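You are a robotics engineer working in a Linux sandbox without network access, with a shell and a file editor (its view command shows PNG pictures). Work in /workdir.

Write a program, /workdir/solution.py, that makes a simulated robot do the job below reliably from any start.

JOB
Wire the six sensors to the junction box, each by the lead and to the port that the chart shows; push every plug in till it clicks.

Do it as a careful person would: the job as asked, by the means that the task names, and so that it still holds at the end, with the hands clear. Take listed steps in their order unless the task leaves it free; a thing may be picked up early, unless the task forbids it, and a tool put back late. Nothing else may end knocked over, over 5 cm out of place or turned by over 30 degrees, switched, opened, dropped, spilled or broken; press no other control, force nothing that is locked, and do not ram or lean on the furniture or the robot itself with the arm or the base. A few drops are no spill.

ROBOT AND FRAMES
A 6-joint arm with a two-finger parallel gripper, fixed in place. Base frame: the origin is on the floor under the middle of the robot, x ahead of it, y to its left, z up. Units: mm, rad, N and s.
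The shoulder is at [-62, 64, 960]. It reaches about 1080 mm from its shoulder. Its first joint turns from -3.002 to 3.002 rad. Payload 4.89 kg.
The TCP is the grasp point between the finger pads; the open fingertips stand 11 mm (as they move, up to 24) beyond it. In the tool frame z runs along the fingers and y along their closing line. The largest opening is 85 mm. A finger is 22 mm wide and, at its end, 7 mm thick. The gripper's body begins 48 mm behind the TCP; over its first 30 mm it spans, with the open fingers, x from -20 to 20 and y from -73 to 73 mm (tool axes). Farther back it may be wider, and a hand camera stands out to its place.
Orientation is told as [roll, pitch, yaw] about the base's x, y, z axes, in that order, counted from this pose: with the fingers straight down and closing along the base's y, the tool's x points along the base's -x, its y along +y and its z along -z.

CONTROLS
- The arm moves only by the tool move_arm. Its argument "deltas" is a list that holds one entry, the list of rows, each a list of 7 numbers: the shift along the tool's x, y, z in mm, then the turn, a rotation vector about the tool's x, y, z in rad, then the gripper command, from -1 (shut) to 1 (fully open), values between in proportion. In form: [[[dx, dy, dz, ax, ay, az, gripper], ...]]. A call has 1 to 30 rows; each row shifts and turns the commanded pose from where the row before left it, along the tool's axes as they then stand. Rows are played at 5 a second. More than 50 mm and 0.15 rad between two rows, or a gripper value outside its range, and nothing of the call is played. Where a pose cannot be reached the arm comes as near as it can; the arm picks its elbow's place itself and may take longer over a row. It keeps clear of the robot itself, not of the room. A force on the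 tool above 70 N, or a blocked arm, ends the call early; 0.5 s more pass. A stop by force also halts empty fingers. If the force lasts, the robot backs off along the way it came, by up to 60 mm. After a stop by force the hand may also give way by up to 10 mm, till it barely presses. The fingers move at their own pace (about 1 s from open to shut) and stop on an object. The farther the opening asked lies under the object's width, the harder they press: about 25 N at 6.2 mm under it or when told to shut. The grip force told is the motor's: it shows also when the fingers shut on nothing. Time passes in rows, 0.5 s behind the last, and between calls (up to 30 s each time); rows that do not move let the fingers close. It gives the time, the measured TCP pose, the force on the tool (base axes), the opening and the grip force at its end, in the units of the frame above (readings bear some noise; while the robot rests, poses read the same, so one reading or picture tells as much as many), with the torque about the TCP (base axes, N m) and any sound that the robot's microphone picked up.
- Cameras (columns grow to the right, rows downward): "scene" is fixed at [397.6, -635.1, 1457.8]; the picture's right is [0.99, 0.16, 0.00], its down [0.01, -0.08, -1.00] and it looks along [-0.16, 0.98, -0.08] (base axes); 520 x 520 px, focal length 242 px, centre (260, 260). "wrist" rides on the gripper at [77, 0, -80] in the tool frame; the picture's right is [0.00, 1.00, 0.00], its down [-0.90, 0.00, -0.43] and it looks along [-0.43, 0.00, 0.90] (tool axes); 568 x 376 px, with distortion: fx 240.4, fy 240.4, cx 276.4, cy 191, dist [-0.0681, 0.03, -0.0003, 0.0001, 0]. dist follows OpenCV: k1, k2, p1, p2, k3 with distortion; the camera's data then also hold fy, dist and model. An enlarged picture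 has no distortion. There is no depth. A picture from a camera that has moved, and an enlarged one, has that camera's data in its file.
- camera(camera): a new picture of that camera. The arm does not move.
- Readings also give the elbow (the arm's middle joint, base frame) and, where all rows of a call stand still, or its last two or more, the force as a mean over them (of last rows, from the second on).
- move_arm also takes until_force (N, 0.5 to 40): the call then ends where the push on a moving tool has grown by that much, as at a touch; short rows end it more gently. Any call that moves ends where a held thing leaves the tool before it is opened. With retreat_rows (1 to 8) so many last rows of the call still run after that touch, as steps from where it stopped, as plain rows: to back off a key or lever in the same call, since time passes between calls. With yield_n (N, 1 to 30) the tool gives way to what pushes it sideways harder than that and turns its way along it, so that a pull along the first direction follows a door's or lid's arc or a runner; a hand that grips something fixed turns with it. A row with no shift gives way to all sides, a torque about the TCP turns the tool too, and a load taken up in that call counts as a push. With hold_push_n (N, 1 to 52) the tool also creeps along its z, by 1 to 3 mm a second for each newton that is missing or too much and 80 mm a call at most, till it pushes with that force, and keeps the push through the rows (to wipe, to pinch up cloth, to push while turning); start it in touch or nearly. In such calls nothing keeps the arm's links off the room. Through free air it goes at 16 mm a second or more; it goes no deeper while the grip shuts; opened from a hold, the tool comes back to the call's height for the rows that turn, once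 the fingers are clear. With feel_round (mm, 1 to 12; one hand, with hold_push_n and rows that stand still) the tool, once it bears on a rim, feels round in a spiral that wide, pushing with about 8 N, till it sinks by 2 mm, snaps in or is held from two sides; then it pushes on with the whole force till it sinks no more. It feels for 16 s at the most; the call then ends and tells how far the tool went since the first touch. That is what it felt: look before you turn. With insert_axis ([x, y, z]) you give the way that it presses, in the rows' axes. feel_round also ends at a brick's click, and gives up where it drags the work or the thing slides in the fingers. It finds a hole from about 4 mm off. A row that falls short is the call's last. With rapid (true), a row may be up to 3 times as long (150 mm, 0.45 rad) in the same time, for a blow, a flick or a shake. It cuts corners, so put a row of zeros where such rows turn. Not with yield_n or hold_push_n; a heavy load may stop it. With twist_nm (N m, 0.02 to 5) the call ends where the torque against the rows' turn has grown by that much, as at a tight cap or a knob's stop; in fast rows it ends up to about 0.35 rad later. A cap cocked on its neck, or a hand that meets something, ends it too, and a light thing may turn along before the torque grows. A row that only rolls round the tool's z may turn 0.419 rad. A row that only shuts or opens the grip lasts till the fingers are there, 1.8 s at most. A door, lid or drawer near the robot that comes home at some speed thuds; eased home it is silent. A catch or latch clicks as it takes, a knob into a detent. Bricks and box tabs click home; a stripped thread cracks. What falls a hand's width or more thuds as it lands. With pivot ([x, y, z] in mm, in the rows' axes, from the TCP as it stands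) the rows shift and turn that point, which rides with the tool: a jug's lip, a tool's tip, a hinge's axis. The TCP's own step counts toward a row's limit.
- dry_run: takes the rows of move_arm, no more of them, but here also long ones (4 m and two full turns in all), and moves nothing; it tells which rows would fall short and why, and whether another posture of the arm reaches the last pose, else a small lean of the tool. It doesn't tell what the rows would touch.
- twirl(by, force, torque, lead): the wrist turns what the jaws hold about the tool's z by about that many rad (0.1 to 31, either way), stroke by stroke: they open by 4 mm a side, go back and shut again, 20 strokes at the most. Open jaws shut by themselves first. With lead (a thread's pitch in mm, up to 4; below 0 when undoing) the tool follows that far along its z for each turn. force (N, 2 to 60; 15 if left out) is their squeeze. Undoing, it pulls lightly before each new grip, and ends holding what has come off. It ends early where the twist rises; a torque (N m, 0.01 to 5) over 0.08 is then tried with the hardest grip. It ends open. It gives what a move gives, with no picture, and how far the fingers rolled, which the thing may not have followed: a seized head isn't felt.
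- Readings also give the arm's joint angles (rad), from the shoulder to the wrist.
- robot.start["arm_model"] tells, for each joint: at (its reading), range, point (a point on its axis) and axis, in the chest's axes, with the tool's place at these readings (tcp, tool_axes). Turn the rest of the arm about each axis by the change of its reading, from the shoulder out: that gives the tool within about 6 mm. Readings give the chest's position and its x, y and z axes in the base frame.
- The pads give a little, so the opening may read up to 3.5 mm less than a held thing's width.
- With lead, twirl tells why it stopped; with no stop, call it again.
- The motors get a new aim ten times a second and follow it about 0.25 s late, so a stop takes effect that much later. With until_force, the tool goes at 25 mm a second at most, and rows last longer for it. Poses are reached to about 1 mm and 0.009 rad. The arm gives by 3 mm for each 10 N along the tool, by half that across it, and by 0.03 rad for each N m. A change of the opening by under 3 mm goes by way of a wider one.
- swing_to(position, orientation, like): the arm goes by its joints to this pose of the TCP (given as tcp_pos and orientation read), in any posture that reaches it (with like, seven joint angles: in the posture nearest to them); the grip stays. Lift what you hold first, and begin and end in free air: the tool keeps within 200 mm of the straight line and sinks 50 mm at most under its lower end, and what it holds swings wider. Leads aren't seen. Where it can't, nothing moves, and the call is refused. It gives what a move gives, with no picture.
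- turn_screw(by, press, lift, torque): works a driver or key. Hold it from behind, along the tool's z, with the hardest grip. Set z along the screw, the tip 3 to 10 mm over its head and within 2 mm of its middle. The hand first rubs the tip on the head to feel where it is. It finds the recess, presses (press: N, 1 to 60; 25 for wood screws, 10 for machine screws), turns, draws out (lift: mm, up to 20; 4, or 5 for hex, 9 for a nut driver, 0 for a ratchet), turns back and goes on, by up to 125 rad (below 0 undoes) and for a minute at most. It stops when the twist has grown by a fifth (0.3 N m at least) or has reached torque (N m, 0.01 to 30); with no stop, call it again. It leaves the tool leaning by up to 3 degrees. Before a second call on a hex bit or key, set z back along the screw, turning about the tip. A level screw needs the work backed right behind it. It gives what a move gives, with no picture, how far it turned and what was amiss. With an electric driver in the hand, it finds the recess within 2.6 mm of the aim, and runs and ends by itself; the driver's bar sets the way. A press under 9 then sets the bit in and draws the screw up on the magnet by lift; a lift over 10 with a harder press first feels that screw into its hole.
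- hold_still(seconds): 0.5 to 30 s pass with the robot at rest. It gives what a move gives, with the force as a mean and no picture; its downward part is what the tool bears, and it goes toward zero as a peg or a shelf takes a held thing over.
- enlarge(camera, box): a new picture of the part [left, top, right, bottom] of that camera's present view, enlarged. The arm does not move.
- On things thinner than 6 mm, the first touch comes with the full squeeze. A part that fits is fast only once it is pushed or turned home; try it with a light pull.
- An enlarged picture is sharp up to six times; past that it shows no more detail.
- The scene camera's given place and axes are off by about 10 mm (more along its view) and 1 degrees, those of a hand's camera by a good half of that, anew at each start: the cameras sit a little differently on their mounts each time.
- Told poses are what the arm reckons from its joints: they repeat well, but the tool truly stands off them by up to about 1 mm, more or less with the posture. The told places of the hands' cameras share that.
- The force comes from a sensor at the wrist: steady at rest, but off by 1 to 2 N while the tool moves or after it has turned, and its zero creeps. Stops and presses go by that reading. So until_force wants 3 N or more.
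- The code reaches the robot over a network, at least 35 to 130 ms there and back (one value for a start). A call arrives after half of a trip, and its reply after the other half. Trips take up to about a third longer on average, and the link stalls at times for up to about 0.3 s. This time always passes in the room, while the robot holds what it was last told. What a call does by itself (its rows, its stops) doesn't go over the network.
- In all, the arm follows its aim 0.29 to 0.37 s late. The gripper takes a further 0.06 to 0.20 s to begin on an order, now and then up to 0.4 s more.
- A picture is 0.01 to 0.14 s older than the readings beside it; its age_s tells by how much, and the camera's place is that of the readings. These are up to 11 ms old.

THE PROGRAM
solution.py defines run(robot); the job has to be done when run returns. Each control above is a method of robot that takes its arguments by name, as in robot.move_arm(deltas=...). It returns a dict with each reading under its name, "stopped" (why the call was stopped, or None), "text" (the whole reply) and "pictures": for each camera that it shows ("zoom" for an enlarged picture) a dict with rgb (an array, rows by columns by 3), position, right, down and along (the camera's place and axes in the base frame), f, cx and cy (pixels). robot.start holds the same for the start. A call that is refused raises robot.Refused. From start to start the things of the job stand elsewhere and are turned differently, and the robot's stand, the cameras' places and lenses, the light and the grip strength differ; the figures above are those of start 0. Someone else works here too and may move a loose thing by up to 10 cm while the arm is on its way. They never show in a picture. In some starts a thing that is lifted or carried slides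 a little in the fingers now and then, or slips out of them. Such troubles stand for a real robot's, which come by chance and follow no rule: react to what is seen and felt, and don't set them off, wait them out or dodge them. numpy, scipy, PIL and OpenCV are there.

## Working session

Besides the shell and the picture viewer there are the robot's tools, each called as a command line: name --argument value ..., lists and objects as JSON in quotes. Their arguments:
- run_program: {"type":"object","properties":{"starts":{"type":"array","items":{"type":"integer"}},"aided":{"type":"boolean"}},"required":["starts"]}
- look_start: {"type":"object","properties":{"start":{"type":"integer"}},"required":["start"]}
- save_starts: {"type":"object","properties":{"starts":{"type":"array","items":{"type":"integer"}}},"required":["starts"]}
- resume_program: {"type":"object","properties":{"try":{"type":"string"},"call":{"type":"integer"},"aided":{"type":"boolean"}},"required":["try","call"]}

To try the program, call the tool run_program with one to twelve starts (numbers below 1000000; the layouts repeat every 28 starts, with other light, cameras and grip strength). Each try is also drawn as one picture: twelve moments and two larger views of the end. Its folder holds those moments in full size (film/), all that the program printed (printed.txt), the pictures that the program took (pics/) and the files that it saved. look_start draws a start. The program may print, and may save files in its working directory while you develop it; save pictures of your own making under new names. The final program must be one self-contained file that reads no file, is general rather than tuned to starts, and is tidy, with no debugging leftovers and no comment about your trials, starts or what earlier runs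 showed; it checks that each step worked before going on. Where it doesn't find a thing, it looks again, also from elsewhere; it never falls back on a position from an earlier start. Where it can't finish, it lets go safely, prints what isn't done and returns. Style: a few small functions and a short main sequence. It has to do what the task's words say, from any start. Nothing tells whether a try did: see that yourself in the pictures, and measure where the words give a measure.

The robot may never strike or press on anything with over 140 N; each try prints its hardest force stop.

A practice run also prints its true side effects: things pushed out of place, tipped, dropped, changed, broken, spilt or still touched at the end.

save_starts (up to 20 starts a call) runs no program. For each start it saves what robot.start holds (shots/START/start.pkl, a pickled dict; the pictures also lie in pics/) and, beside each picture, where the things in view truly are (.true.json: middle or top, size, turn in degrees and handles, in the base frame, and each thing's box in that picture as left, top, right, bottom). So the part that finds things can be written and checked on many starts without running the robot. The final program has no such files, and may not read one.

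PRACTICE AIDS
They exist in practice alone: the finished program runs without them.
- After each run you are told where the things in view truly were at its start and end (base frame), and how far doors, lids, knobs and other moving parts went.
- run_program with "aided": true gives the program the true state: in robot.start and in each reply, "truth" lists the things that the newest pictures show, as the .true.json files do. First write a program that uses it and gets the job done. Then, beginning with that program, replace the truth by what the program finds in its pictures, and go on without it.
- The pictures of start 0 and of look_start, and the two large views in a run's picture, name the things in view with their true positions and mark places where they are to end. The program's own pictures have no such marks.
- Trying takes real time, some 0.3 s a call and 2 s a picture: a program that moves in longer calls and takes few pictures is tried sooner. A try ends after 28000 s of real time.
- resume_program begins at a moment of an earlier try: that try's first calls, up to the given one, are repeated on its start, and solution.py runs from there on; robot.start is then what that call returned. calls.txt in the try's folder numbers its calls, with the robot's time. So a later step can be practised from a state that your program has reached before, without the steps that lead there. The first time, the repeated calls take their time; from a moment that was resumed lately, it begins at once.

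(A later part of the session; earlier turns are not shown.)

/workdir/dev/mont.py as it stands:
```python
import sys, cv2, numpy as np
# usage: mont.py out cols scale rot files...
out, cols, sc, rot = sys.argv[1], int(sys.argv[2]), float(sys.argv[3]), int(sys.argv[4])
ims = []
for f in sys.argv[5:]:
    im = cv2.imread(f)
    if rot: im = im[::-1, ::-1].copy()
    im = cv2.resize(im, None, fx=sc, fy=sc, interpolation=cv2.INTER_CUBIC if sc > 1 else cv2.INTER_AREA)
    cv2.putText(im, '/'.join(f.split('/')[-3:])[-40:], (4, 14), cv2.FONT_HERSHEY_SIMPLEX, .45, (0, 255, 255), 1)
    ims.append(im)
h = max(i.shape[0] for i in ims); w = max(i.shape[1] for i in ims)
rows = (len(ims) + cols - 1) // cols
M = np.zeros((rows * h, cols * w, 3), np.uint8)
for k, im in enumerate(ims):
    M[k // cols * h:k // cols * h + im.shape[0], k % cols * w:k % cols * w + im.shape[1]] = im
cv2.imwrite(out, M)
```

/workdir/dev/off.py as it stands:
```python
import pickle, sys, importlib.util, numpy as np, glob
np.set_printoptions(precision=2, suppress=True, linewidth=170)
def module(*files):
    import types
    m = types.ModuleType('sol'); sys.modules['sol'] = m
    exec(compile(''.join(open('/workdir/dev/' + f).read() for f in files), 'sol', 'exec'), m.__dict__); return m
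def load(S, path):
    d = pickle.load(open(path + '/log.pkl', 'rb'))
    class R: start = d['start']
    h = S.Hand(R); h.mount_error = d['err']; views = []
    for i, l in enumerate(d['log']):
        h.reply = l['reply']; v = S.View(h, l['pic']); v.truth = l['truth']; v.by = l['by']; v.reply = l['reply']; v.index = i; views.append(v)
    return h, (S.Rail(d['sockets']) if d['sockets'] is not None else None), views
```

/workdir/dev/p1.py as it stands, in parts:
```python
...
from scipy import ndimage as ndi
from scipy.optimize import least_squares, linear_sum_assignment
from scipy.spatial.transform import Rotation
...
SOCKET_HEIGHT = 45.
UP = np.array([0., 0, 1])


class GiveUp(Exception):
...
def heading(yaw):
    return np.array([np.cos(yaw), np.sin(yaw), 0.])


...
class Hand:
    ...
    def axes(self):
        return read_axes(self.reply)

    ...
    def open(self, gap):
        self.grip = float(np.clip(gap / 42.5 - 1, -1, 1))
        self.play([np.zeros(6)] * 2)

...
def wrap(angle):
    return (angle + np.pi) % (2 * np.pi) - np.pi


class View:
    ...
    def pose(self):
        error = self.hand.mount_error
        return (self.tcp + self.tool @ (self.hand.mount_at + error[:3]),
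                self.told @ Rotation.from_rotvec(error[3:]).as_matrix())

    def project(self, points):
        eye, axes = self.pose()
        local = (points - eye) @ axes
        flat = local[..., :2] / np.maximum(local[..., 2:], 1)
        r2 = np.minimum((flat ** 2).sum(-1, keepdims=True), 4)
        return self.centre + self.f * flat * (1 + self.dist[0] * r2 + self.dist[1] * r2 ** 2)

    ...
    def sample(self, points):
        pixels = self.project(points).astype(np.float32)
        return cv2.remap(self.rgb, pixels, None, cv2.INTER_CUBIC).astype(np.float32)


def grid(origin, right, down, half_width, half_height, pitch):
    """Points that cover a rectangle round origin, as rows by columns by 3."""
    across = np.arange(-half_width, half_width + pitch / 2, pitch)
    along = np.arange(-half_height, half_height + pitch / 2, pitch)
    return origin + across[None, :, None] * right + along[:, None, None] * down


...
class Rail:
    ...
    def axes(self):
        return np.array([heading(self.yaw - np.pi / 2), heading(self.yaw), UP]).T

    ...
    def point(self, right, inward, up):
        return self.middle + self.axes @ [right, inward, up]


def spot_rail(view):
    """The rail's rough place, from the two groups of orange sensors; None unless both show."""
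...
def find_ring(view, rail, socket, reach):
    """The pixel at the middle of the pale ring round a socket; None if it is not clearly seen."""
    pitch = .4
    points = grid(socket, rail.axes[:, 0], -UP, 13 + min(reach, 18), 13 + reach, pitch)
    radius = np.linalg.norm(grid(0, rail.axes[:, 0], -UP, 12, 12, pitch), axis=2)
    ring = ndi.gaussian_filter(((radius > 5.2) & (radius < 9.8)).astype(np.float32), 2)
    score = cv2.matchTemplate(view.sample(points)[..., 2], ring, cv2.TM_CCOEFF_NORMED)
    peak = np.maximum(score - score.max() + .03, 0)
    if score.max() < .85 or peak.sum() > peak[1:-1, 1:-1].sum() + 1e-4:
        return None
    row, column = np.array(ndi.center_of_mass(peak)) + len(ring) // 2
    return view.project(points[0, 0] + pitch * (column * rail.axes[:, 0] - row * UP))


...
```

run_program --starts '[0,1,2,3,6,9,11,12]' --aided true

```text
start 0: the program ran to its end; ended at 40 s after 31 calls; force stops 0; side effects: none; picture: runs/007_start0/film.png
truly, at the start (base frame, mm): red sensor lead middle [689.0, 557.0, 744.0]; red sensor plug middle [814.0, 598.0, 747.0], turned -60.0 degrees; red sensor plug middle [786.0, 645.0, 747.0], turned -57.0 degrees; yellow sensor lead middle [253.0, 600.0, 743.0]; yellow sensor plug middle [370.0, 661.0, 747.0], turned -74.0 degrees; blue sensor lead middle [-25.0, 565.0, 743.0]; blue sensor plug middle [83.0, 510.0, 747.0], turned 59.0 degrees; blue sensor plug middle [109.0, 552.0, 747.0], turned -122.0 degrees; green sensor lead middle [13.0, 685.0, 743.0]; white sensor lead middle [425.0, 471.0, 742.0]; white sensor plug middle [295.0, 493.0, 747.0], turned 69.0 degrees; white sensor plug middle [313.0, 540.0, 747.0], turned 69.0 degrees; purple sensor lead middle [589.0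, 585.0, 743.0]; purple sensor plug middle [459.0, 604.0, 747.0], turned -110.0 degrees
truly, at the end (base frame, mm): red sensor lead middle [689.0, 557.0, 744.0]; yellow sensor lead middle [253.0, 600.0, 743.0]; yellow sensor plug middle [384.0, 613.0, 747.0], turned -73.0 degrees; yellow sensor plug middle [370.0, 661.0, 747.0], turned -74.0 degrees; blue sensor lead middle [-25.0, 565.0, 743.0]; blue sensor plug middle [83.0, 510.0, 747.0], turned 59.0 degrees; blue sensor plug middle [109.0, 552.0, 747.0], turned -122.0 degrees; green sensor lead middle [13.0, 685.0, 743.0]; green sensor plug middle [-89.0, 612.0, 747.0], turned -55.0 degrees; green sensor plug middle [-118.0, 653.0, 747.0], turned -55.0 degrees; white sensor lead middle [425.0, 471.0, 742.0]; white sensor plug middle [295.0, 493.0, 747.0], turned 69.0 degrees; white sensor plug middle [313.0, 540.0, 747.0], turned 69.0 degrees; purple sensor lead middle [589.0, 585.0, 743.0]; purple sensor plug middle [459.0, 604.0, 747.0], turned -110.0 degrees; purple sensor plug middle [475.0, 651.0, 747.0], turned -110.0 degrees
adjust [12] [ -0.03  -0.06   0.2    0.01   0.67   2.08  -3.78 -11.7    8.5   -3.07   0.1 ] 0.22 0.5
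adjust [12, 5] [ 1.87 -0.02 -6.46  1.53  4.76  1.37 -2.77 -6.54  2.39  2.24 -0.17] 0.27 1.1
adjust [12, 5, 6] [-0.9   4.19 -5.93  6.92  4.42  1.66 -4.11  0.85 -1.71 -0.34 -0.18] 0.29 1.2
adjust [12, 5, 6, 4] [-0.54  3.77 -4.96  6.72  5.06  0.22  0.09  0.51 -0.82  0.64  0.4 ] 0.3 1.1
adjust [12, 5, 6, 4, 8] [ 0.3   3.83 -5.14  4.89  4.97  0.22 -0.12 -0.36  0.75  0.01  0.56] 0.35 0.9
adjust [12, 5, 6, 4, 8, 6] [-0.27  3.88 -5.34  5.51  5.05  0.13  0.07  0.35  0.06  0.39  0.2 ] 0.45 1.9
adjust [12, 5, 6, 4, 8, 6, 6] [-0.62  4.33 -5.48  5.5   4.51  0.21 -0.2   0.05  0.4  -0.35  0.28] 0.45 1.8
[317.95 733.39 785.93] 1.5732029532353853 [-0.62  4.33 -5.48] [0.63 0.52 0.02]

start 1: the program ran to its end; ended at 41 s after 31 calls; force stops 0; side effects: none; picture: runs/007_start1/film.png
truly, at the start (base frame, mm): red sensor lead middle [724.0, 615.0, 743.0]; red sensor plug middle [847.0, 569.0, 747.0], turned 81.0 degrees; red sensor plug middle [855.0, 618.0, 747.0], turned 81.0 degrees; yellow sensor lead middle [298.0, 576.0, 743.0]; yellow sensor plug middle [420.0, 526.0, 747.0], turned -102.0 degrees; yellow sensor plug middle [429.0, 575.0, 747.0], turned -102.0 degrees; blue sensor lead middle [15.0, 584.0, 743.0]; blue sensor plug middle [145.0, 569.0, 747.0], turned 95.0 degrees; blue sensor plug middle [142.0, 618.0, 747.0], turned 95.0 degrees; green sensor lead middle [95.0, 581.0, 743.0]; white sensor lead middle [464.0, 414.0, 742.0]; white sensor plug middle [334.0, 430.0, 747.0], turned 71.0 degrees; white sensor plug middle [350.0, 478.0, 747.0], turned 71.0 degrees; purple sensor lead middle [701.0, 478.0, 743.0]; purple sensor plug middle [585.0, 539.0, 747.0], turned -129.0 degrees; purple sensor plug middle [616.0, 579.0, 747.0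], turned -129.0 degrees
truly, at the end (base frame, mm): red sensor lead middle [724.0, 615.0, 743.0]; yellow sensor lead middle [298.0, 576.0, 743.0]; yellow sensor plug middle [420.0, 526.0, 747.0], turned -102.0 degrees; yellow sensor plug middle [429.0, 575.0, 747.0], turned -102.0 degrees; blue sensor lead middle [15.0, 584.0, 743.0]; blue sensor plug middle [145.0, 569.0, 747.0], turned 95.0 degrees; blue sensor plug middle [142.0, 618.0, 747.0], turned 95.0 degrees; green sensor lead middle [95.0, 581.0, 743.0]; green sensor plug middle [-16.0, 530.0, 747.0], turned -62.0 degrees; green sensor plug middle [-40.0, 574.0, 747.0], turned -62.0 degrees; white sensor lead middle [464.0, 414.0, 742.0]; white sensor plug middle [334.0, 430.0, 747.0], turned 71.0 degrees; white sensor plug middle [350.0, 478.0, 747.0], turned 71.0 degrees; purple sensor lead middle [701.0, 478.0, 743.0]; purple sensor plug middle [585.0, 539.0, 747.0], turned -129.0 degrees; purple sensor plug middle [616.0, 579.0, 747.0], turned -129.0 degrees
adjust [11] [  0.02   0.03   0.23   0.06  -0.27  -0.83   2.29 -10.86  12.77   1.62  -0.04] 0.19 0.6
adjust [11, 5] [ 6.79  0.   -4.28  2.52 -0.68 -0.72  0.24 -8.65 -3.17 -0.31 -0.03] 0.24 1.1
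adjust [11, 5, 4] [ 7.43 -6.58 -4.25  1.96 -0.64 -0.57  6.58 -0.42 -0.03  0.03 -0.14] 0.28 1.2
adjust [11, 5, 4, 7] [ 6.85 -5.69 -4.64  2.4  -1.17 -0.05 -0.68 -0.03  0.46 -0.51 -0.36] 0.3 1.1
adjust [11, 5, 4, 7, 7] [ 8.   -5.69 -5.34 -0.9  -1.61  0.17  0.2  -0.29  1.7  -0.37 -0.17] 0.33 1.3
adjust [11, 5, 4, 7, 7, 7] [ 8.04 -6.1  -5.37 -0.95 -1.4   0.18  0.31 -0.01 -0.07  0.04 -0.42] 0.34 1.3
adjust [11, 5, 4, 7, 7, 7, 4] [ 7.89 -5.97 -5.26 -1.1  -1.85 -0.15  0.08  0.14  0.12 -0.18 -0.14] 0.39 1.3
[370.54 682.59 784.67] 1.570122512798366 [ 7.89 -5.97 -5.26] [-0.13 -0.21 -0.02]

start 2: the program ran to its end; ended at 41 s after 31 calls; force stops 0; side effects: none; picture: runs/007_start2/film.png
truly, at the start (base frame, mm): red sensor lead middle [734.0, 523.0, 743.0]; red sensor plug middle [839.0, 471.0, 747.0], turned -90.0 degrees; red sensor plug middle [876.0, 514.0, 747.0], turned 18.0 degrees; yellow sensor lead middle [282.0, 567.0, 744.0]; yellow sensor plug middle [428.0, 560.0, 747.0], turned 100.0 degrees; yellow sensor plug middle [379.0, 657.0, 747.0], turned 114.0 degrees; blue sensor lead middle [114.0, 510.0, 743.0]; green sensor lead middle [212.0, 550.0, 744.0]; white sensor lead middle [457.0, 451.0, 743.0]; white sensor plug middle [326.0, 453.0, 747.0], turned -103.0 degrees; white sensor plug middle [336.0, 502.0, 747.0], turned -102.0 degrees; purple sensor lead middle [721.0, 542.0, 744.0]; purple sensor plug middle [590.0, 514.0, 747.0], turned -3.0 degrees; purple sensor plug middle [595.0, 582.0, 747.0], turned -87.0 degrees
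truly, at the end (base frame, mm): red sensor lead middle [734.0, 523.0, 743.0]; red sensor plug middle [839.0, 471.0, 747.0], turned -90.0 degrees; red sensor plug middle [876.0, 514.0, 747.0], turned 18.0 degrees; yellow sensor lead middle [282.0, 567.0, 744.0]; yellow sensor plug middle [428.0, 560.0, 747.0], turned 100.0 degrees; yellow sensor plug middle [379.0, 657.0, 747.0], turned 114.0 degrees; blue sensor lead middle [114.0, 510.0, 743.0]; blue sensor plug middle [236.0, 463.0, 747.0], turned 80.0 degrees; blue sensor plug middle [245.0, 508.0, 747.0], turned -91.0 degrees; green sensor lead middle [212.0, 550.0, 744.0]; green sensor plug middle [85.0, 514.0, 747.0], turned 92.0 degrees; green sensor plug middle [84.0, 561.0, 747.0], turned 94.0 degrees; white sensor lead middle [457.0, 451.0, 743.0]; white sensor plug middle [326.0, 453.0, 747.0], turned -103.0 degrees; white sensor plug middle [336.0, 502.0, 747.0], turned -102.0 degrees; purple sensor lead middle [721.0, 542.0, 744.0]
adjust [12] [ 0.   -0.03  0.14  0.01  0.73  2.25 -1.92 -6.87  7.11 -2.23  0.1 ] 0.21 0.5
adjust [12, 5] [-0.77  0.02 -4.09  0.24  4.12  1.29 -2.28 -2.59  3.36  2.07  0.01] 0.22 0.7
adjust [12, 5, 7] [-0.4   2.47 -3.4   1.74  4.58  1.31 -2.65 -0.52 -1.43  0.3  -0.17] 0.27 0.8
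adjust [12, 5, 7, 7] [-0.52  2.64 -4.01  1.69  4.3   2.08 -0.09 -0.37  0.53 -0.53 -0.38] 0.29 0.8
adjust [12, 5, 7, 7, 8] [-0.31  2.53 -4.21  0.89  4.51  1.8  -0.09  0.03  0.49  0.2  -0.23] 0.33 1.0
adjust [12, 5, 7, 7, 8, 7] [-0.44  2.37 -4.31  1.25  4.49  1.9   0.18 -0.04 -0.1  -0.09 -0.44] 0.34 0.9
adjust [12, 5, 7, 7, 8, 7, 6] [-0.56  2.66 -4.28  1.17  4.01  1.79 -0.05  0.04  0.12 -0.22 -0.26] 0.37 1.0
[420.   682.6  784.09] 1.5718526441167449 [-0.56  2.66 -4.28] [0.13 0.46 0.2 ]

start 3: the program ran to its end; ended at 43 s after 31 calls; force stops 0; side effects: none; picture: runs/007_start3/film.png
truly, at the start (base frame, mm): red sensor lead middle [807.0, 389.0, 745.0]; yellow sensor lead middle [384.0, 579.0, 743.0]; yellow sensor plug middle [496.0, 511.0, 747.0], turned -110.0 degrees; yellow sensor plug middle [513.0, 558.0, 747.0], turned -111.0 degrees; blue sensor lead middle [83.0, 414.0, 744.0]; blue sensor plug middle [207.0, 422.0, 747.0], turned 101.0 degrees; blue sensor plug middle [212.0, 458.0, 747.0], turned 81.0 degrees; green sensor lead middle [98.0, 444.0, 744.0]; green sensor plug middle [-26.0, 486.0, 747.0], turned 36.0 degrees; green sensor plug middle [-2.0, 528.0, 747.0], turned -119.0 degrees; white sensor lead middle [472.0, 458.0, 743.0]; white sensor plug middle [358.0, 406.0, 747.0], turned -67.0 degrees; white sensor plug middle [338.0, 452.0, 747.0], turned -67.0 degrees; purple sensor lead middle [709.0, 491.0, 743.0]; purple sensor plug middle [578.0, 487.0, 747.0], turned -97.0 degrees; purple sensor plug middle [586.0, 536.0, 747.0], turned -102.0 degrees
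truly, at the end (base frame, mm): red sensor lead middle [807.0, 389.0, 745.0]; yellow sensor lead middle [384.0, 579.0, 743.0]; yellow sensor plug middle [496.0, 511.0, 747.0], turned -110.0 degrees; yellow sensor plug middle [513.0, 558.0, 747.0], turned -111.0 degrees; blue sensor lead middle [83.0, 414.0, 744.0]; blue sensor plug middle [207.0, 422.0, 747.0], turned 101.0 degrees; blue sensor plug middle [212.0, 458.0, 747.0], turned 81.0 degrees; green sensor lead middle [98.0, 444.0, 744.0]; green sensor plug middle [-26.0, 486.0, 747.0], turned 36.0 degrees; green sensor plug middle [-2.0, 528.0, 747.0], turned -119.0 degrees; white sensor lead middle [472.0, 458.0, 743.0]; white sensor plug middle [358.0, 406.0, 747.0], turned -67.0 degrees; white sensor plug middle [338.0, 452.0, 747.0], turned -67.0 degrees; purple sensor lead middle [709.0, 491.0, 743.0]; purple sensor plug middle [578.0, 487.0, 747.0], turned -97.0 degrees; purple sensor plug middle [586.0, 536.0, 747.0], turned -102.0 degrees
adjust [11] [ -0.02   0.03   0.28   0.05   0.23   0.61   1.9  -15.78  12.97  -0.64   0.03] 0.17 0.5
adjust [11, 4] [ 1.95 -0.01 -1.23  0.91  1.38  0.3  -0.72 -2.7  -0.88  0.62  0.03] 0.17 0.5
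adjust [11, 4, 4] [ 1.13 -8.11 -1.01  3.26  1.    0.55  8.33 -0.01 -0.86 -0.29 -0.01] 0.23 1.4
adjust [11, 4, 4, 5] [ 1.26 -9.09 -0.57  3.46  2.44 -0.22  0.11  0.23 -0.55  1.04  0.1 ] 0.24 1.5
adjust [11, 4, 4, 5, 9] [ 1.23 -9.16 -0.62  3.47  2.64 -0.36 -0.11  0.01  0.03  0.07  0.16] 0.29 1.5
adjust [11, 4, 4, 5, 9, 7] [ 1.24 -9.42 -0.68  3.56  2.65 -0.26  0.25 -0.08 -0.04 -0.09  0.03] 0.29 1.6
adjust [11, 4, 4, 5, 9, 7, 4] [ 0.94 -8.8  -0.69  3.37  1.82 -0.33 -0.22  0.13  0.37 -0.49  0.24] 0.34 1.5
[419.83 632.64 784.65] 1.5714562683790922 [ 0.94 -8.8  -0.69] [ 0.39  0.21 -0.04]

start 6: the program ran to its end; ended at 40 s after 31 calls; force stops 0; side effects: none; picture: runs/007_start6/film.png
truly, at the start (base frame, mm): red sensor lead middle [687.0, 434.0, 744.0]; red sensor plug middle [825.0, 431.0, 747.0], turned -84.0 degrees; red sensor plug middle [804.0, 477.0, 747.0], turned 100.0 degrees; yellow sensor lead middle [301.0, 542.0, 743.0]; yellow sensor plug middle [428.0, 574.0, 747.0], turned -65.0 degrees; yellow sensor plug middle [408.0, 619.0, 747.0], turned -66.0 degrees; blue sensor lead middle [114.0, 475.0, 743.0]; blue sensor plug middle [237.0, 430.0, 747.0], turned 81.0 degrees; blue sensor plug middle [245.0, 479.0, 747.0], turned 82.0 degrees; green sensor lead middle [166.0, 642.0, 743.0]; green sensor plug middle [44.0, 596.0, 747.0], turned -79.0 degrees; green sensor plug middle [34.0, 645.0, 747.0], turned -79.0 degrees; white sensor lead middle [531.0, 460.0, 745.0]; white sensor plug middle [401.0, 447.0, 747.0], turned 89.0 degrees; white sensor plug middle [403.0, 476.0, 747.0], turned 90.0 degrees; purple sensor lead middle [721.0, 562.0, 743.0]
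truly, at the end (base frame, mm): red sensor lead middle [687.0, 434.0, 744.0]; red sensor plug middle [825.0, 431.0, 747.0], turned -84.0 degrees; red sensor plug middle [804.0, 477.0, 747.0], turned 100.0 degrees; yellow sensor lead middle [301.0, 542.0, 743.0]; yellow sensor plug middle [428.0, 574.0, 747.0], turned -65.0 degrees; yellow sensor plug middle [408.0, 619.0, 747.0], turned -66.0 degrees; blue sensor lead middle [114.0, 475.0, 743.0]; blue sensor plug middle [237.0, 430.0, 747.0], turned 81.0 degrees; blue sensor plug middle [245.0, 479.0, 747.0], turned 82.0 degrees; green sensor lead middle [166.0, 642.0, 743.0]; green sensor plug middle [44.0, 596.0, 747.0], turned -79.0 degrees; green sensor plug middle [34.0, 645.0, 747.0], turned -79.0 degrees; white sensor lead middle [531.0, 460.0, 745.0]; white sensor plug middle [401.0, 447.0, 747.0], turned 89.0 degrees; white sensor plug middle [403.0, 476.0, 747.0], turned 90.0 degrees; purple sensor lead middle [721.0, 562.0, 743.0]
adjust [11] [ -0.01   0.04   0.19   0.03  -0.5   -1.57   2.93 -10.04   8.78   1.27  -0.07] 0.2 0.6
adjust [11, 3] [ 2.71 -0.03 -1.12  1.19 -0.06 -1.7  -0.23 -3.14 -1.76  0.25 -0.07] 0.2 0.6
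adjust [11, 3, 4] [ 1.82 -1.95 -1.79  0.38 -1.82 -1.05  2.9   0.56  1.4  -1.36  0.01] 0.24 0.7
adjust [11, 3, 4, 6] [ 1.15 -2.48 -1.92  1.04  0.08 -0.86 -0.92  0.2   0.23  1.05 -0.5 ] 0.34 0.8
adjust [11, 3, 4, 6, 10] [ 1.75 -2.48 -2.02 -0.11 -0.23 -0.87  0.14 -0.28  0.35 -0.15 -0.51] 0.38 0.8
adjust [11, 3, 4, 6, 10, 6] [ 1.52 -2.   -2.05  0.45 -0.62 -0.93 -0.27 -0.02 -0.04 -0.13 -0.41] 0.4 1.0
adjust [11, 3, 4, 6, 10, 6, 4] [ 1.19 -1.59 -2.02  0.21 -1.21 -1.16 -0.15  0.15  0.4  -0.34 -0.08] 0.47 1.5
[418.1  683.18 785.23] 1.5703656735193205 [ 1.19 -1.59 -2.02] [ 0.02 -0.14 -0.13]

start 9: the program ran to its end; ended at 39 s after 31 calls; force stops 0; side effects: none; picture: runs/007_start9/film.png
truly, at the start (base frame, mm): red sensor lead middle [471.0, 528.0, 743.0]; red sensor plug middle [583.0, 460.0, 747.0], turned 70.0 degrees; red sensor plug middle [601.0, 507.0, 747.0], turned 70.0 degrees; yellow sensor lead middle [186.0, 604.0, 743.0]; yellow sensor plug middle [304.0, 583.0, 747.0], turned -107.0 degrees; yellow sensor plug middle [318.0, 631.0, 747.0], turned -107.0 degrees; blue sensor lead middle [5.0, 472.0, 743.0]; blue sensor plug middle [136.0, 457.0, 747.0], turned 94.0 degrees; blue sensor plug middle [133.0, 506.0, 747.0], turned 95.0 degrees; green sensor lead middle [16.0, 667.0, 743.0]; green sensor plug middle [-97.0, 661.0, 747.0], turned -73.0 degrees; green sensor plug middle [-112.0, 709.0, 747.0], turned -73.0 degrees; white sensor lead middle [380.0, 460.0, 743.0]; white sensor plug middle [249.0, 471.0, 747.0], turned -106.0 degrees; white sensor plug middle [263.0, 519.0, 747.0], turned -106.0 degrees; purple sensor lead middle [561.0, 531.0, 743.0]
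truly, at the end (base frame, mm): red sensor lead middle [471.0, 528.0, 743.0]; red sensor plug middle [583.0, 460.0, 747.0], turned 70.0 degrees; red sensor plug middle [601.0, 507.0, 747.0], turned 70.0 degrees; yellow sensor lead middle [186.0, 604.0, 743.0]; yellow sensor plug middle [304.0, 583.0, 747.0], turned -107.0 degrees; yellow sensor plug middle [318.0, 631.0, 747.0], turned -107.0 degrees; blue sensor lead middle [5.0, 472.0, 743.0]; blue sensor plug middle [136.0, 457.0, 747.0], turned 94.0 degrees; blue sensor plug middle [133.0, 506.0, 747.0], turned 95.0 degrees; green sensor lead middle [16.0, 667.0, 743.0]; green sensor plug middle [-97.0, 661.0, 747.0], turned -73.0 degrees; green sensor plug middle [-112.0, 709.0, 747.0], turned -73.0 degrees; white sensor lead middle [380.0, 460.0, 743.0]; white sensor plug middle [249.0, 471.0, 747.0], turned -106.0 degrees; white sensor plug middle [263.0, 519.0, 747.0], turned -106.0 degrees; purple sensor lead middle [561.0, 531.0, 743.0]
adjust [12] [ -0.1    0.01   0.13  -0.05   0.75   2.24   0.67 -11.47   1.54  -2.16   0.1 ] 0.2 0.5
adjust [12, 3] [-5.62 -0.   10.04 -2.79  2.05  2.12 -0.89 11.77 -1.33  0.69 -0.03] 0.3 1.7
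adjust [12, 3, 5] [-6.95 -2.87 10.31 -0.09  1.13  2.53  3.39  0.32 -0.86 -0.72 -0.02] 0.3 1.7
adjust [12, 3, 5, 5] [-6.53 -3.81 10.42 -0.84  2.64  1.91 -0.18 -0.02  0.11  0.71  0.03] 0.35 1.7
adjust [12, 3, 5, 5, 8] [-6.37 -3.99 10.23 -1.27  2.85  1.83  0.   -0.09  0.26  0.17  0.21] 0.36 1.7
adjust [12, 3, 5, 5, 8, 5] [-6.63 -3.39 10.19 -0.96  2.73  1.73 -0.53  0.17  0.05  0.04  0.22] 0.37 1.7
adjust [12, 3, 5, 5, 8, 5, 5] [-7.24 -2.11 10.18 -1.26  1.47  2.07 -0.78  0.25  0.69 -0.89  0.31] 0.47 1.7
[320.27 682.56 784.72] 1.5675251913772947 [-7.24 -2.11 10.18] [-0.14  0.17  0.24]

start 11: the program crashed; ended at 52 s after 56 calls; force stops 0; side effects: none; picture: runs/007_start11/film.png
truly, at the start (base frame, mm): red sensor lead middle [703.0, 459.0, 743.0]; red sensor plug middle [836.0, 421.0, 747.0], turned 85.0 degrees; red sensor plug middle [822.0, 467.0, 747.0], turned 20.0 degrees; yellow sensor lead middle [319.0, 519.0, 743.0]; yellow sensor plug middle [449.0, 541.0, 747.0], turned 111.0 degrees; yellow sensor plug middle [432.0, 588.0, 747.0], turned -69.0 degrees; blue sensor lead middle [51.0, 391.0, 743.0]; blue sensor plug middle [183.0, 385.0, 747.0], turned 99.0 degrees; blue sensor plug middle [175.0, 434.0, 747.0], turned 100.0 degrees; green sensor lead middle [177.0, 565.0, 743.0]; green sensor plug middle [46.0, 555.0, 747.0], turned -97.0 degrees; green sensor plug middle [51.0, 605.0, 747.0], turned -97.0 degrees; white sensor lead middle [445.0, 506.0, 745.0]; white sensor plug middle [318.0, 514.0, 747.0], turned -97.0 degrees; white sensor plug middle [325.0, 566.0, 747.0], turned -97.0 degrees; purple sensor lead middle [690.0, 522.0, 744.0]
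truly, at the end (base frame, mm): red sensor lead middle [703.0, 459.0, 743.0]; red sensor plug middle [836.0, 421.0, 747.0], turned 85.0 degrees; red sensor plug middle [822.0, 467.0, 747.0], turned 20.0 degrees; yellow sensor lead middle [319.0, 519.0, 743.0]; yellow sensor plug middle [449.0, 541.0, 747.0], turned 111.0 degrees; yellow sensor plug middle [432.0, 588.0, 747.0], turned -69.0 degrees; blue sensor lead middle [51.0, 391.0, 743.0]; blue sensor plug middle [183.0, 385.0, 747.0], turned 99.0 degrees; blue sensor plug middle [175.0, 434.0, 747.0], turned 100.0 degrees; green sensor lead middle [177.0, 565.0, 743.0]; green sensor plug middle [46.0, 555.0, 747.0], turned -97.0 degrees; green sensor plug middle [51.0, 605.0, 747.0], turned -97.0 degrees; white sensor lead middle [445.0, 506.0, 745.0]; white sensor plug middle [318.0, 514.0, 747.0], turned -97.0 degrees; white sensor plug middle [325.0, 566.0, 747.0], turned -97.0 degrees; purple sensor lead middle [690.0, 522.0, 744.0]
Traceback (most recent call last):
  File "solution.py", line 297, in run
    try: _run(robot)
         ~~~~^^^^^^^
  File "solution.py", line 261, in run
    rail = find_rail(hand)
  File "solution.py", line 294, in find_rail
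    STATE['rail'] = _find(hand); return STATE['rail']
                    ~~~~~^^^^^^
  File "solution.py", line 257, in find_rail
    raise GiveUp('the junction box was not found')
<run_path>.GiveUp: the junction box was not found

start 12: the program crashed; ended at 55 s after 40 calls; force stops 0; side effects: none; picture: runs/007_start12/film.png
truly, at the start (base frame, mm): red sensor lead middle [635.0, 473.0, 744.0]; red sensor plug middle [763.0, 497.0, 747.0], turned -74.0 degrees; red sensor plug middle [753.0, 530.0, 747.0], turned 109.0 degrees; yellow sensor lead middle [273.0, 592.0, 743.0]; yellow sensor plug middle [405.0, 584.0, 747.0], turned -83.0 degrees; yellow sensor plug middle [398.0, 634.0, 747.0], turned -83.0 degrees; blue sensor lead middle [30.0, 468.0, 741.0]; blue sensor plug middle [155.0, 513.0, 747.0], turned -59.0 degrees; blue sensor plug middle [128.0, 555.0, 747.0], turned -59.0 degrees; green sensor lead middle [108.0, 702.0, 743.0]; green sensor plug middle [-16.0, 667.0, 747.0], turned -80.0 degrees; green sensor plug middle [-24.0, 716.0, 747.0], turned -80.0 degrees; white sensor lead middle [532.0, 481.0, 744.0]; white sensor plug middle [405.0, 481.0, 747.0], turned 76.0 degrees; white sensor plug middle [407.0, 531.0, 747.0], turned 77.0 degrees; purple sensor lead middle [738.0, 581.0, 743.0]
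truly, at the end (base frame, mm): red sensor lead middle [635.0, 473.0, 744.0]; white sensor lead middle [532.0, 481.0, 744.0]; purple sensor lead middle [738.0, 581.0, 743.0]
Traceback (most recent call last):
  File "solution.py", line 297, in run
    try: _run(robot)
         ~~~~^^^^^^^
  File "solution.py", line 261, in run
    rail = find_rail(hand)
  File "solution.py", line 294, in find_rail
    STATE['rail'] = _find(hand); return STATE['rail']
                    ~~~~~^^^^^^
  File "solution.py", line 257, in find_rail
    raise GiveUp('the junction box was not found')
<run_path>.GiveUp: the junction box was not found
```

```bash
cd /workdir
F=$(ls runs/007_start11/pics/*wrist.png | sed -n 2,4p); G=$(ls runs/007_start12/pics/*wrist.png | sed -n 2,4p); H=$(ls runs/007_start9/pics/*.png | tail -8 | sed -n '1,4p;6,7p'); python3 dev/mont.py pics/m.png 3 1 1 $F $G $H
```

```text
(no output)
```

View /workdir/pics/m.png

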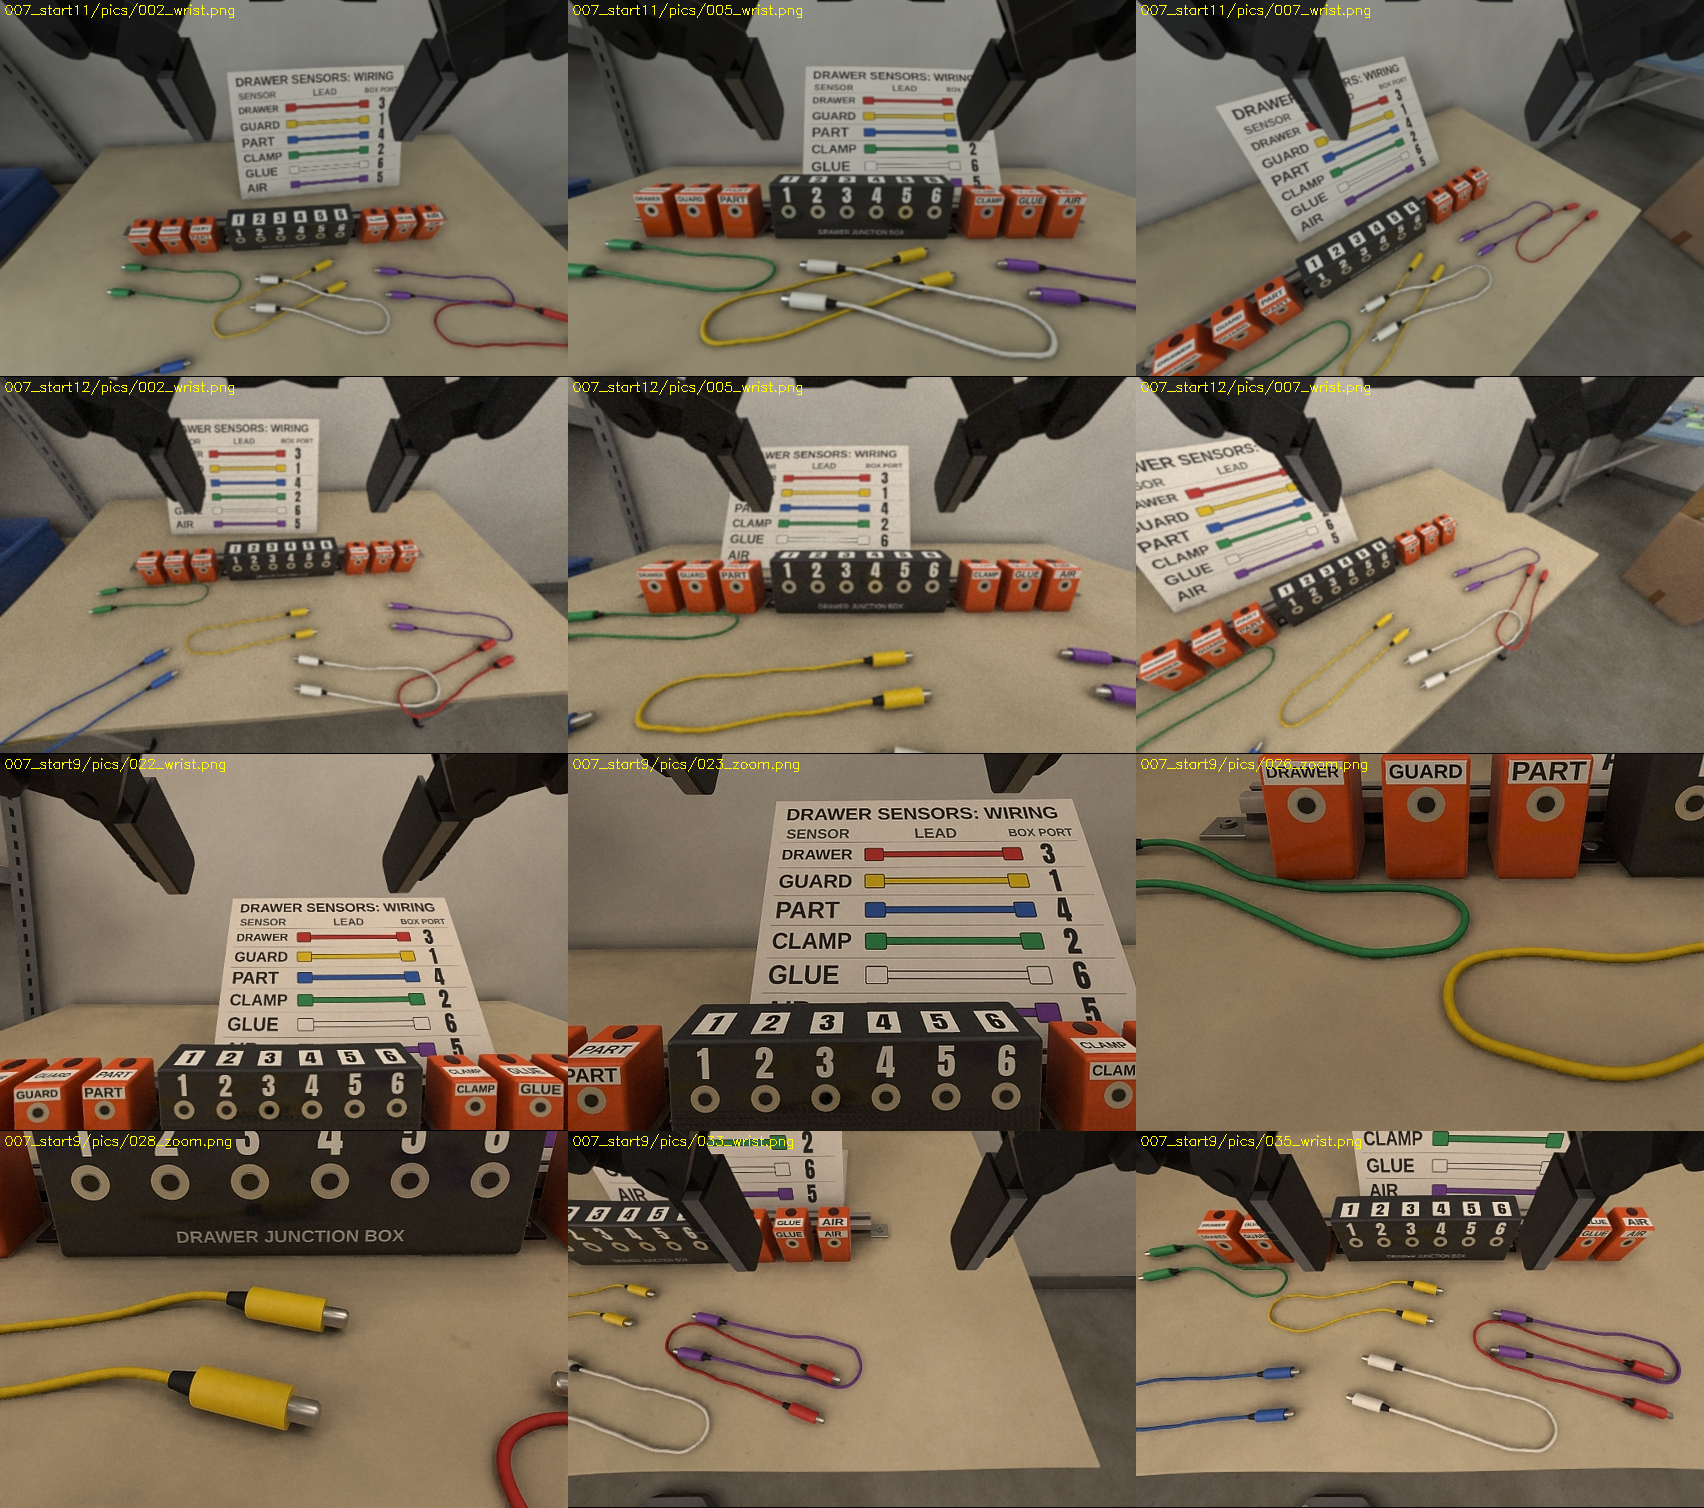

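```bash
cd /workdir/dev; python3 - <<'EOF'
s=open('p1.py').read()
s=s.replace("""    ring = ndi.gaussian_filter(((radius > 5.2) & (radius < 9.8)).astype(np.float32), 2)
""","""    blur = np.linalg.norm(socket - view.pose()[0]) / view.f / pitch
    ring = ndi.gaussian_filter(((radius > 5.2) & (radius < 9.8)).astype(np.float32), (1.2 * blur, .8 * blur))
""")
s=s.replace("    peak = np.maximum(score - score.max() + .03, 0)\n","    peak = np.maximum(score - score.max() + .03, 0)\n    if DBG is not None: DBG.append(score.max())\n").replace("UP = np.array([0., 0, 1])\n","UP = np.array([0., 0, 1])\nDBG = None\n")
open('p1.py','w').write(s)
EOF
cat > o3.py <<'EOF'
from off import *
S = module('p1.py')
for i in (11,12,0,9):
    h, rail, V = load(S, f'/workdir/runs/007_start{i}')
    e=h.mount_error; h.mount_error=np.zeros(6)
    r=S.spot_rail(V[0]); S.DBG=[]
    f=[S.find_ring(V[1],r,s,35) is not None for s in r.sockets]; print(i,np.array(S.DBG),sum(f))
    if rail and i==9:
        h.mount_error=e
        for v in V[2:8]:
            S.DBG=[];f=[S.find_ring(v,rail,s,12) is not None for s in rail.sockets]; print('  ',np.array(S.DBG),sum(f))
# colours
import cv2
for i in (0,1,2,3,6,9):
    h, rail, V = load(S, f'/workdir/runs/007_start{i}')
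    out={}
    for v in V[-3:]:
        G=S.grid(np.r_[v.tcp[:2],747],rail.axes[:,0],-rail.axes[:,1],200,80,2)
        t=np.median(v.sample(G).reshape(-1,3),0)
        for th in v.truth:
            if 'plug' in th['name']:
                px=v.project(np.array(th['centre'])+[0,0,3]).round().astype(int)
                if 2<px[0]<565 and 2<px[1]<235: out.setdefault(th['name'].split()[0],[]).append(v.rgb[px[1]-1:px[1]+2,px[0]-1:px[0]+2].reshape(-1,3).mean(0)/t)
    print(i,t,' '.join(f'{k[:3]} {np.median(x,0)}' for k,x in sorted(out.items())))
EOF
python3 o3.py
```

```text
11 [0.86 0.83 0.84 0.97 0.97 0.97 0.97 0.97 0.97 0.82 0.83 0.84] 7
12 [0.84 0.83 0.84 0.98 0.98 0.98 0.98 0.98 0.98 0.81 0.84 0.84] 6
0 [0.86 0.86 0.88 0.97 0.97 0.97 0.97 0.97 0.97 0.88 0.86 0.85] 11
9 [0.87 0.88 0.89 0.94 0.94 0.95 0.95 0.95 0.94 0.91 0.9  0.87] 12
   [0.26 0.84 0.82 0.3  0.94 0.94 0.94 0.22 0.   0.   0.   0.  ] 3
   [0.84 0.82 0.83 0.95 0.94 0.96 0.96 0.94 0.21 0.3  0.38 0.41] 5
   [0.   0.8  0.84 0.29 0.94 0.94 0.94 0.94 0.29 0.85 0.47 0.  ] 4
   [0.   0.85 0.86 0.93 0.93 0.93 0.94 0.94 0.93 0.83 0.46 0.  ] 8
   [0.4  0.44 0.25 0.34 0.95 0.95 0.96 0.95 0.96 0.86 0.84 0.83] 6
   [0.   0.   0.   0.   0.33 0.94 0.94 0.94 0.31 0.86 0.86 0.32] 5
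0 [195. 174. 142.] blu [0.35 0.57 1.2 ] gre [0.37 0.84 0.63] pur [0.71 0.5  1.16] red [1.04 0.41 0.44] whi [1.25 1.36 1.54] yel [1.23 1.13 0.36]
1 [182. 153. 120.] blu [0.38 0.6  1.24] gre [0.38 0.86 0.64] pur [0.7  0.47 1.14] red [1.07 0.46 0.5 ] whi [1.28 1.36 1.56] yel [1.24 1.14 0.37]
2 [181. 156. 127.] blu [0.37 0.58 1.19] gre [0.37 0.86 0.63] pur [0.66 0.45 1.07] red [1.1  0.5  0.56] whi [1.28 1.37 1.55] yel [1.21 1.12 0.33]
3 [159. 147. 123.] blu [0.36 0.58 1.24] gre [0.36 0.87 0.65] pur [0.72 0.52 1.18] red [1.11 0.46 0.51] whi [1.31 1.39 1.6 ] yel [1.18 1.08 0.31]
6 [161. 149. 121.] blu [0.37 0.6  1.27] gre [0.38 0.87 0.67] red [1.09 0.45 0.51] whi [1.27 1.35 1.56] yel [1.25 1.16 0.35]
9 [159. 138. 106.] blu [0.37 0.6  1.25] gre [0.39 0.85 0.66] red [1.04 0.41 0.46] whi [1.28 1.36 1.57] yel [1.23 1.13 0.35]
```

```bash
cd /workdir/dev; python3 - <<'EOF'
s=open('p1.py').read()
s=s.replace("grid(0, rail.axes[:, 0], -UP, 12, 12, pitch)","grid(0, rail.axes[:, 0], -UP, 10.8, 10.8, pitch)").replace("score.max() < .85","score.max() < .8")
open('p1.py','w').write(s)
EOF
cat > p2.py <<'EOF'


# How things look, as red, green and blue over the table's own, and the shading they may have.
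LOOKS = {
    'red': ((1.08, .45, .49), .45, 1.3), 'yellow': ((1.22, 1.13, .35), .45, 1.2),
    'blue': ((.37, .59, 1.23), .45, 1.3), 'green': ((.37, .86, .65), .45, 1.3),
    'purple': ((.7, .49, 1.15), .45, 1.3), 'white': ((1.28, 1.37, 1.56), .62, 1.2),
    'orange': ((1.2, .5, .2), .4, 1.3), 'grey': ((1.28, 1.37, 1.56), .33, .62),
    'black': ((1.28, 1.37, 1.56), 0, .33), 'table': ((1, 1, 1), .5, 1.25),
}
NAMES = np.array([*LOOKS, 'unseen'])
BODY, NOSE, BOOT, RADIUS = 32., 10., 12., 7.
CLEAR_ROWS = 228


def classify(rgb, table_colour):
    """The name in LOOKS that suits each pixel best, as an index into NAMES."""
    relative, misfits = rgb / np.float32(table_colour), []
    for colour, darkest, lightest in LOOKS.values():
        colour = np.float32(colour)
        shade = np.clip(relative @ colour / (colour @ colour), darkest, lightest)
        misfits.append(((relative - shade[..., None] * colour) ** 2).sum(-1))
    return np.argmin(misfits, 0)


@dataclass
class Plug:
    """A plug on the table: the middle of its body, and the way its nose points."""
    colour: str
    at: np.ndarray
    yaw: float
    score: float

    def points(self, ahead, aside):
        ahead, aside = np.meshgrid(ahead, aside)
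        return (self.at + ahead[..., None] * heading(self.yaw) + aside[..., None] * heading(self.yaw + np.pi / 2))


class TopView:
    """What lies on the table, as seen from straight above."""

    def __init__(self, views, rail, middle, half_size, pitch):
        self.pitch, self.rail = pitch, rail
        middle = np.r_[middle[:2], rail.table + RADIUS]
        self.points = grid(middle, heading(rail.yaw - np.pi / 2), heading(rail.yaw), *half_size, pitch)
        right, inward, _ = np.moveaxis((self.points - rail.middle) @ rail.axes, -1, 0)
        open_table = (inward < -2) | (np.abs(right) > RAIL_END)
        self.kinds = np.full(right.shape, len(LOOKS))
        nearest = np.full(right.shape, np.inf)
        for view in views:
            pixels = view.project(self.points)
            shown = open_table & (pixels > 1).all(-1) & (pixels < np.array(view.rgb.shape[1::-1]) - 2).all(-1)
            distance = np.linalg.norm(self.points - view.pose()[0], axis=-1)
            best = shown & (distance < nearest)
            rgb = cv2.GaussianBlur(view.sample(self.points), (0, 0), .6)
            if best.any():
                table_colour = np.median(rgb[shown & (rgb[..., 0] > 1.2 * rgb[..., 2])], 0)
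                self.kinds[best], nearest[best] = classify(rgb[best], table_colour), distance[best]

    def mask(self, *names):
        return np.isin(NAMES, names)[self.kinds]

    def read(self, image, points):
        """The values of a picture with this view's layout, at points in the room."""
        cells = ((points - self.points[0, 0]) @ self.rail.axes)[..., 1::-1] / self.pitch
        return ndi.map_coordinates(image, np.moveaxis(cells, -1, 0), output=float, order=1, mode='nearest')

    def plugs(self, colour):
        """The plugs of this colour, the most distinct first."""
        own, black = (ndi.gaussian_filter(self.mask(name).astype(float), 1 / self.pitch) for name in (colour, 'black'))
        dark = np.maximum(black, ndi.gaussian_filter(self.mask('grey').astype(float), 1 / self.pitch) / 2)

        def score(x):
            plug = Plug(colour, np.r_[x[:2], self.points[0, 0, 2]], x[2] / 20, 0)
            body = self.read(own, plug.points(np.linspace(-15, 15, 11), np.linspace(-6, 6, 5))).mean()
            sides = self.read(own, plug.points(np.linspace(-15, 15, 7), [-9, 9])).mean()
            ends = self.read(own, plug.points([-18, -20, 18, 20], [-6, -3, 3, 6])).mean()
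            boot = self.read(dark, plug.points(np.linspace(-26, -19, 4), [-1.5, 1.5])).mean()
            return body - .5 * sides - .3 * ends + .3 * boot

        thick, found = ndi.gaussian_filter(own, 5 / self.pitch), []
        peaks = (thick > .5) & (thick == ndi.maximum_filter(thick, int(12 / self.pitch)))
        for seed in self.points[peaks][np.argsort(-thick[peaks])][:12]:
            starts = [np.r_[seed[:2] + shift * heading(yaw)[:2], 20 * yaw]
                      for yaw in np.arange(0, 2 * np.pi, .3) for shift in (-7, 0, 7)]
            x = max(starts, key=score)
            fit = minimize(lambda x: -score(x), x, method='Nelder-Mead',
                           options=dict(initial_simplex=x + 2.5 * np.eye(4, 3), xatol=.1, fatol=.002))
            found.append(Plug(colour, np.r_[fit.x[:2], seed[2]], wrap(fit.x[2] / 20), -fit.fun))
        found.sort(key=lambda plug: -plug.score)
        return [plug for k, plug in enumerate(found) if plug.score > PLUG_SCORE
                and all(np.linalg.norm(plug.at - other.at) > 12 for other in found[:k])]
RAIL_END = 370
PLUG_SCORE = .3
EOF
sed -i 's/from scipy.optimize import least_squares, linear_sum_assignment/from scipy.optimize import least_squares, linear_sum_assignment, minimize/' p1.py
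cat >> off.py <<'EOF'
PAL = np.array([(220,30,30),(240,220,0),(30,60,255),(0,170,60),(160,40,220),(255,255,255),(255,130,0),(120,120,120),(0,0,0),(190,170,130),(60,40,40)],np.uint8)
def draw(S, T, plugs=(), sc=1):
    import cv2
    im = cv2.resize(PAL[T.kinds], None, fx=sc, fy=sc, interpolation=cv2.INTER_NEAREST)
    def px(p): return tuple((((p - T.points[0,0]) @ T.rail.axes)[:2] / T.pitch * sc + sc/2).astype(int).tolist())
    for p in plugs:
        cv2.line(im, px(p.at), px(p.at + 35 * S.heading(p.yaw)), (0,255,255), 1); cv2.circle(im, px(p.at), 2, (0,255,255), -1)
    return im[::-1, :, ::-1].copy()
EOF
cat > o4.py <<'EOF'
from off import *
import cv2, time
S = module('p1.py','p2.py'); ims=[]
for i in (0,1,2,3,6,9):
    h, rail, V = load(S, f'/workdir/runs/007_start{i}')
    for v in V[-3:]: v.rgb=v.rgb[:228]
    t=time.time()
    T=S.TopView(V[-3:],rail,rail.point(0,-140,0),(640,220),1.4)
    P=[p for c in list(S.LOOKS)[:6] for p in T.plugs(c)]
    tr={tuple(th['centre']):th for v in V[-3:] for th in v.truth if 'plug' in th['name']}
    C=np.array(list(tr))
    print(i,round(time.time()-t,1),len(tr),' '.join(f'{p.colour[:2]}:{p.score:.2f}/{np.linalg.norm(C-p.at,axis=1).min():.0f}' for p in P))
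    ims.append(draw(S,T,P))
cv2.imwrite('../pics/m.png',np.vstack([np.hstack(ims[k:k+2]) for k in range(0,6,2)]))
EOF
python3 o3.py | head -10; python3 o4.py
```

```text
11 [0.93 0.92 0.93 0.97 0.96 0.96 0.97 0.97 0.97 0.92 0.92 0.92] 12
12 [0.93 0.92 0.93 0.98 0.98 0.98 0.98 0.98 0.98 0.91 0.92 0.93] 12
0 [0.94 0.94 0.96 0.97 0.97 0.97 0.97 0.96 0.96 0.96 0.94 0.92] 12
9 [0.93 0.94 0.96 0.94 0.94 0.94 0.95 0.94 0.94 0.95 0.94 0.93] 12
   [0.33 0.94 0.93 0.27 0.94 0.93 0.93 0.29 0.   0.   0.   0.  ] 5
   [0.94 0.92 0.93 0.94 0.94 0.96 0.96 0.93 0.27 0.37 0.43 0.45] 8
   [0.   0.8  0.94 0.21 0.94 0.93 0.94 0.93 0.26 0.94 0.44 0.  ] 6
   [0.   0.93 0.95 0.93 0.93 0.93 0.93 0.93 0.93 0.93 0.48 0.  ] 9
   [0.47 0.4  0.37 0.52 0.95 0.95 0.95 0.95 0.96 0.94 0.94 0.93] 8
   [0.   0.   0.   0.   0.31 0.94 0.94 0.94 0.22 0.94 0.95 0.3 ] 5
0 0.5 12 re:1.03/3 re:1.03/4 ye:1.07/2 ye:1.00/2 bl:1.11/2 bl:1.08/2 gr:1.11/2 gr:1.11/2 pu:1.10/3 pu:1.03/2 wh:1.07/2 wh:1.07/3
1 0.5 12 re:1.03/1 re:0.98/1 ye:1.04/0 ye:0.99/1 bl:1.11/2 bl:1.08/1 gr:1.12/1 gr:1.12/1 pu:1.09/1 pu:1.08/2 wh:1.09/1 wh:1.06/1
2 0.5 12 re:1.10/2 re:1.09/2 ye:1.06/1 ye:0.59/8 bl:1.12/1 bl:1.09/2 gr:1.12/1 gr:1.12/1 pu:1.12/1 pu:1.10/1 wh:1.11/2 wh:1.10/1
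3 0.5 12 re:1.05/2 re:1.05/2 re:0.37/84 ye:1.03/0 ye:0.94/1 bl:1.06/1 bl:1.06/1 gr:1.08/1 gr:1.06/1 pu:1.10/1 pu:1.10/1 wh:1.08/1 wh:1.08/1
6 0.5 10 re:1.06/2 re:1.06/2 ye:1.03/1 ye:0.97/2 bl:1.09/1 bl:1.08/2 gr:1.13/1 gr:0.51/4 pu:1.10/165 pu:0.80/196 wh:1.12/2 wh:1.08/2
9 0.5 10 re:1.04/1 re:1.04/0 ye:1.01/0 ye:0.86/2 ye:0.62/44 ye:0.37/112 bl:1.10/1 bl:1.08/1 pu:1.07/137 pu:1.06/132 wh:1.10/1 wh:1.09/1
```

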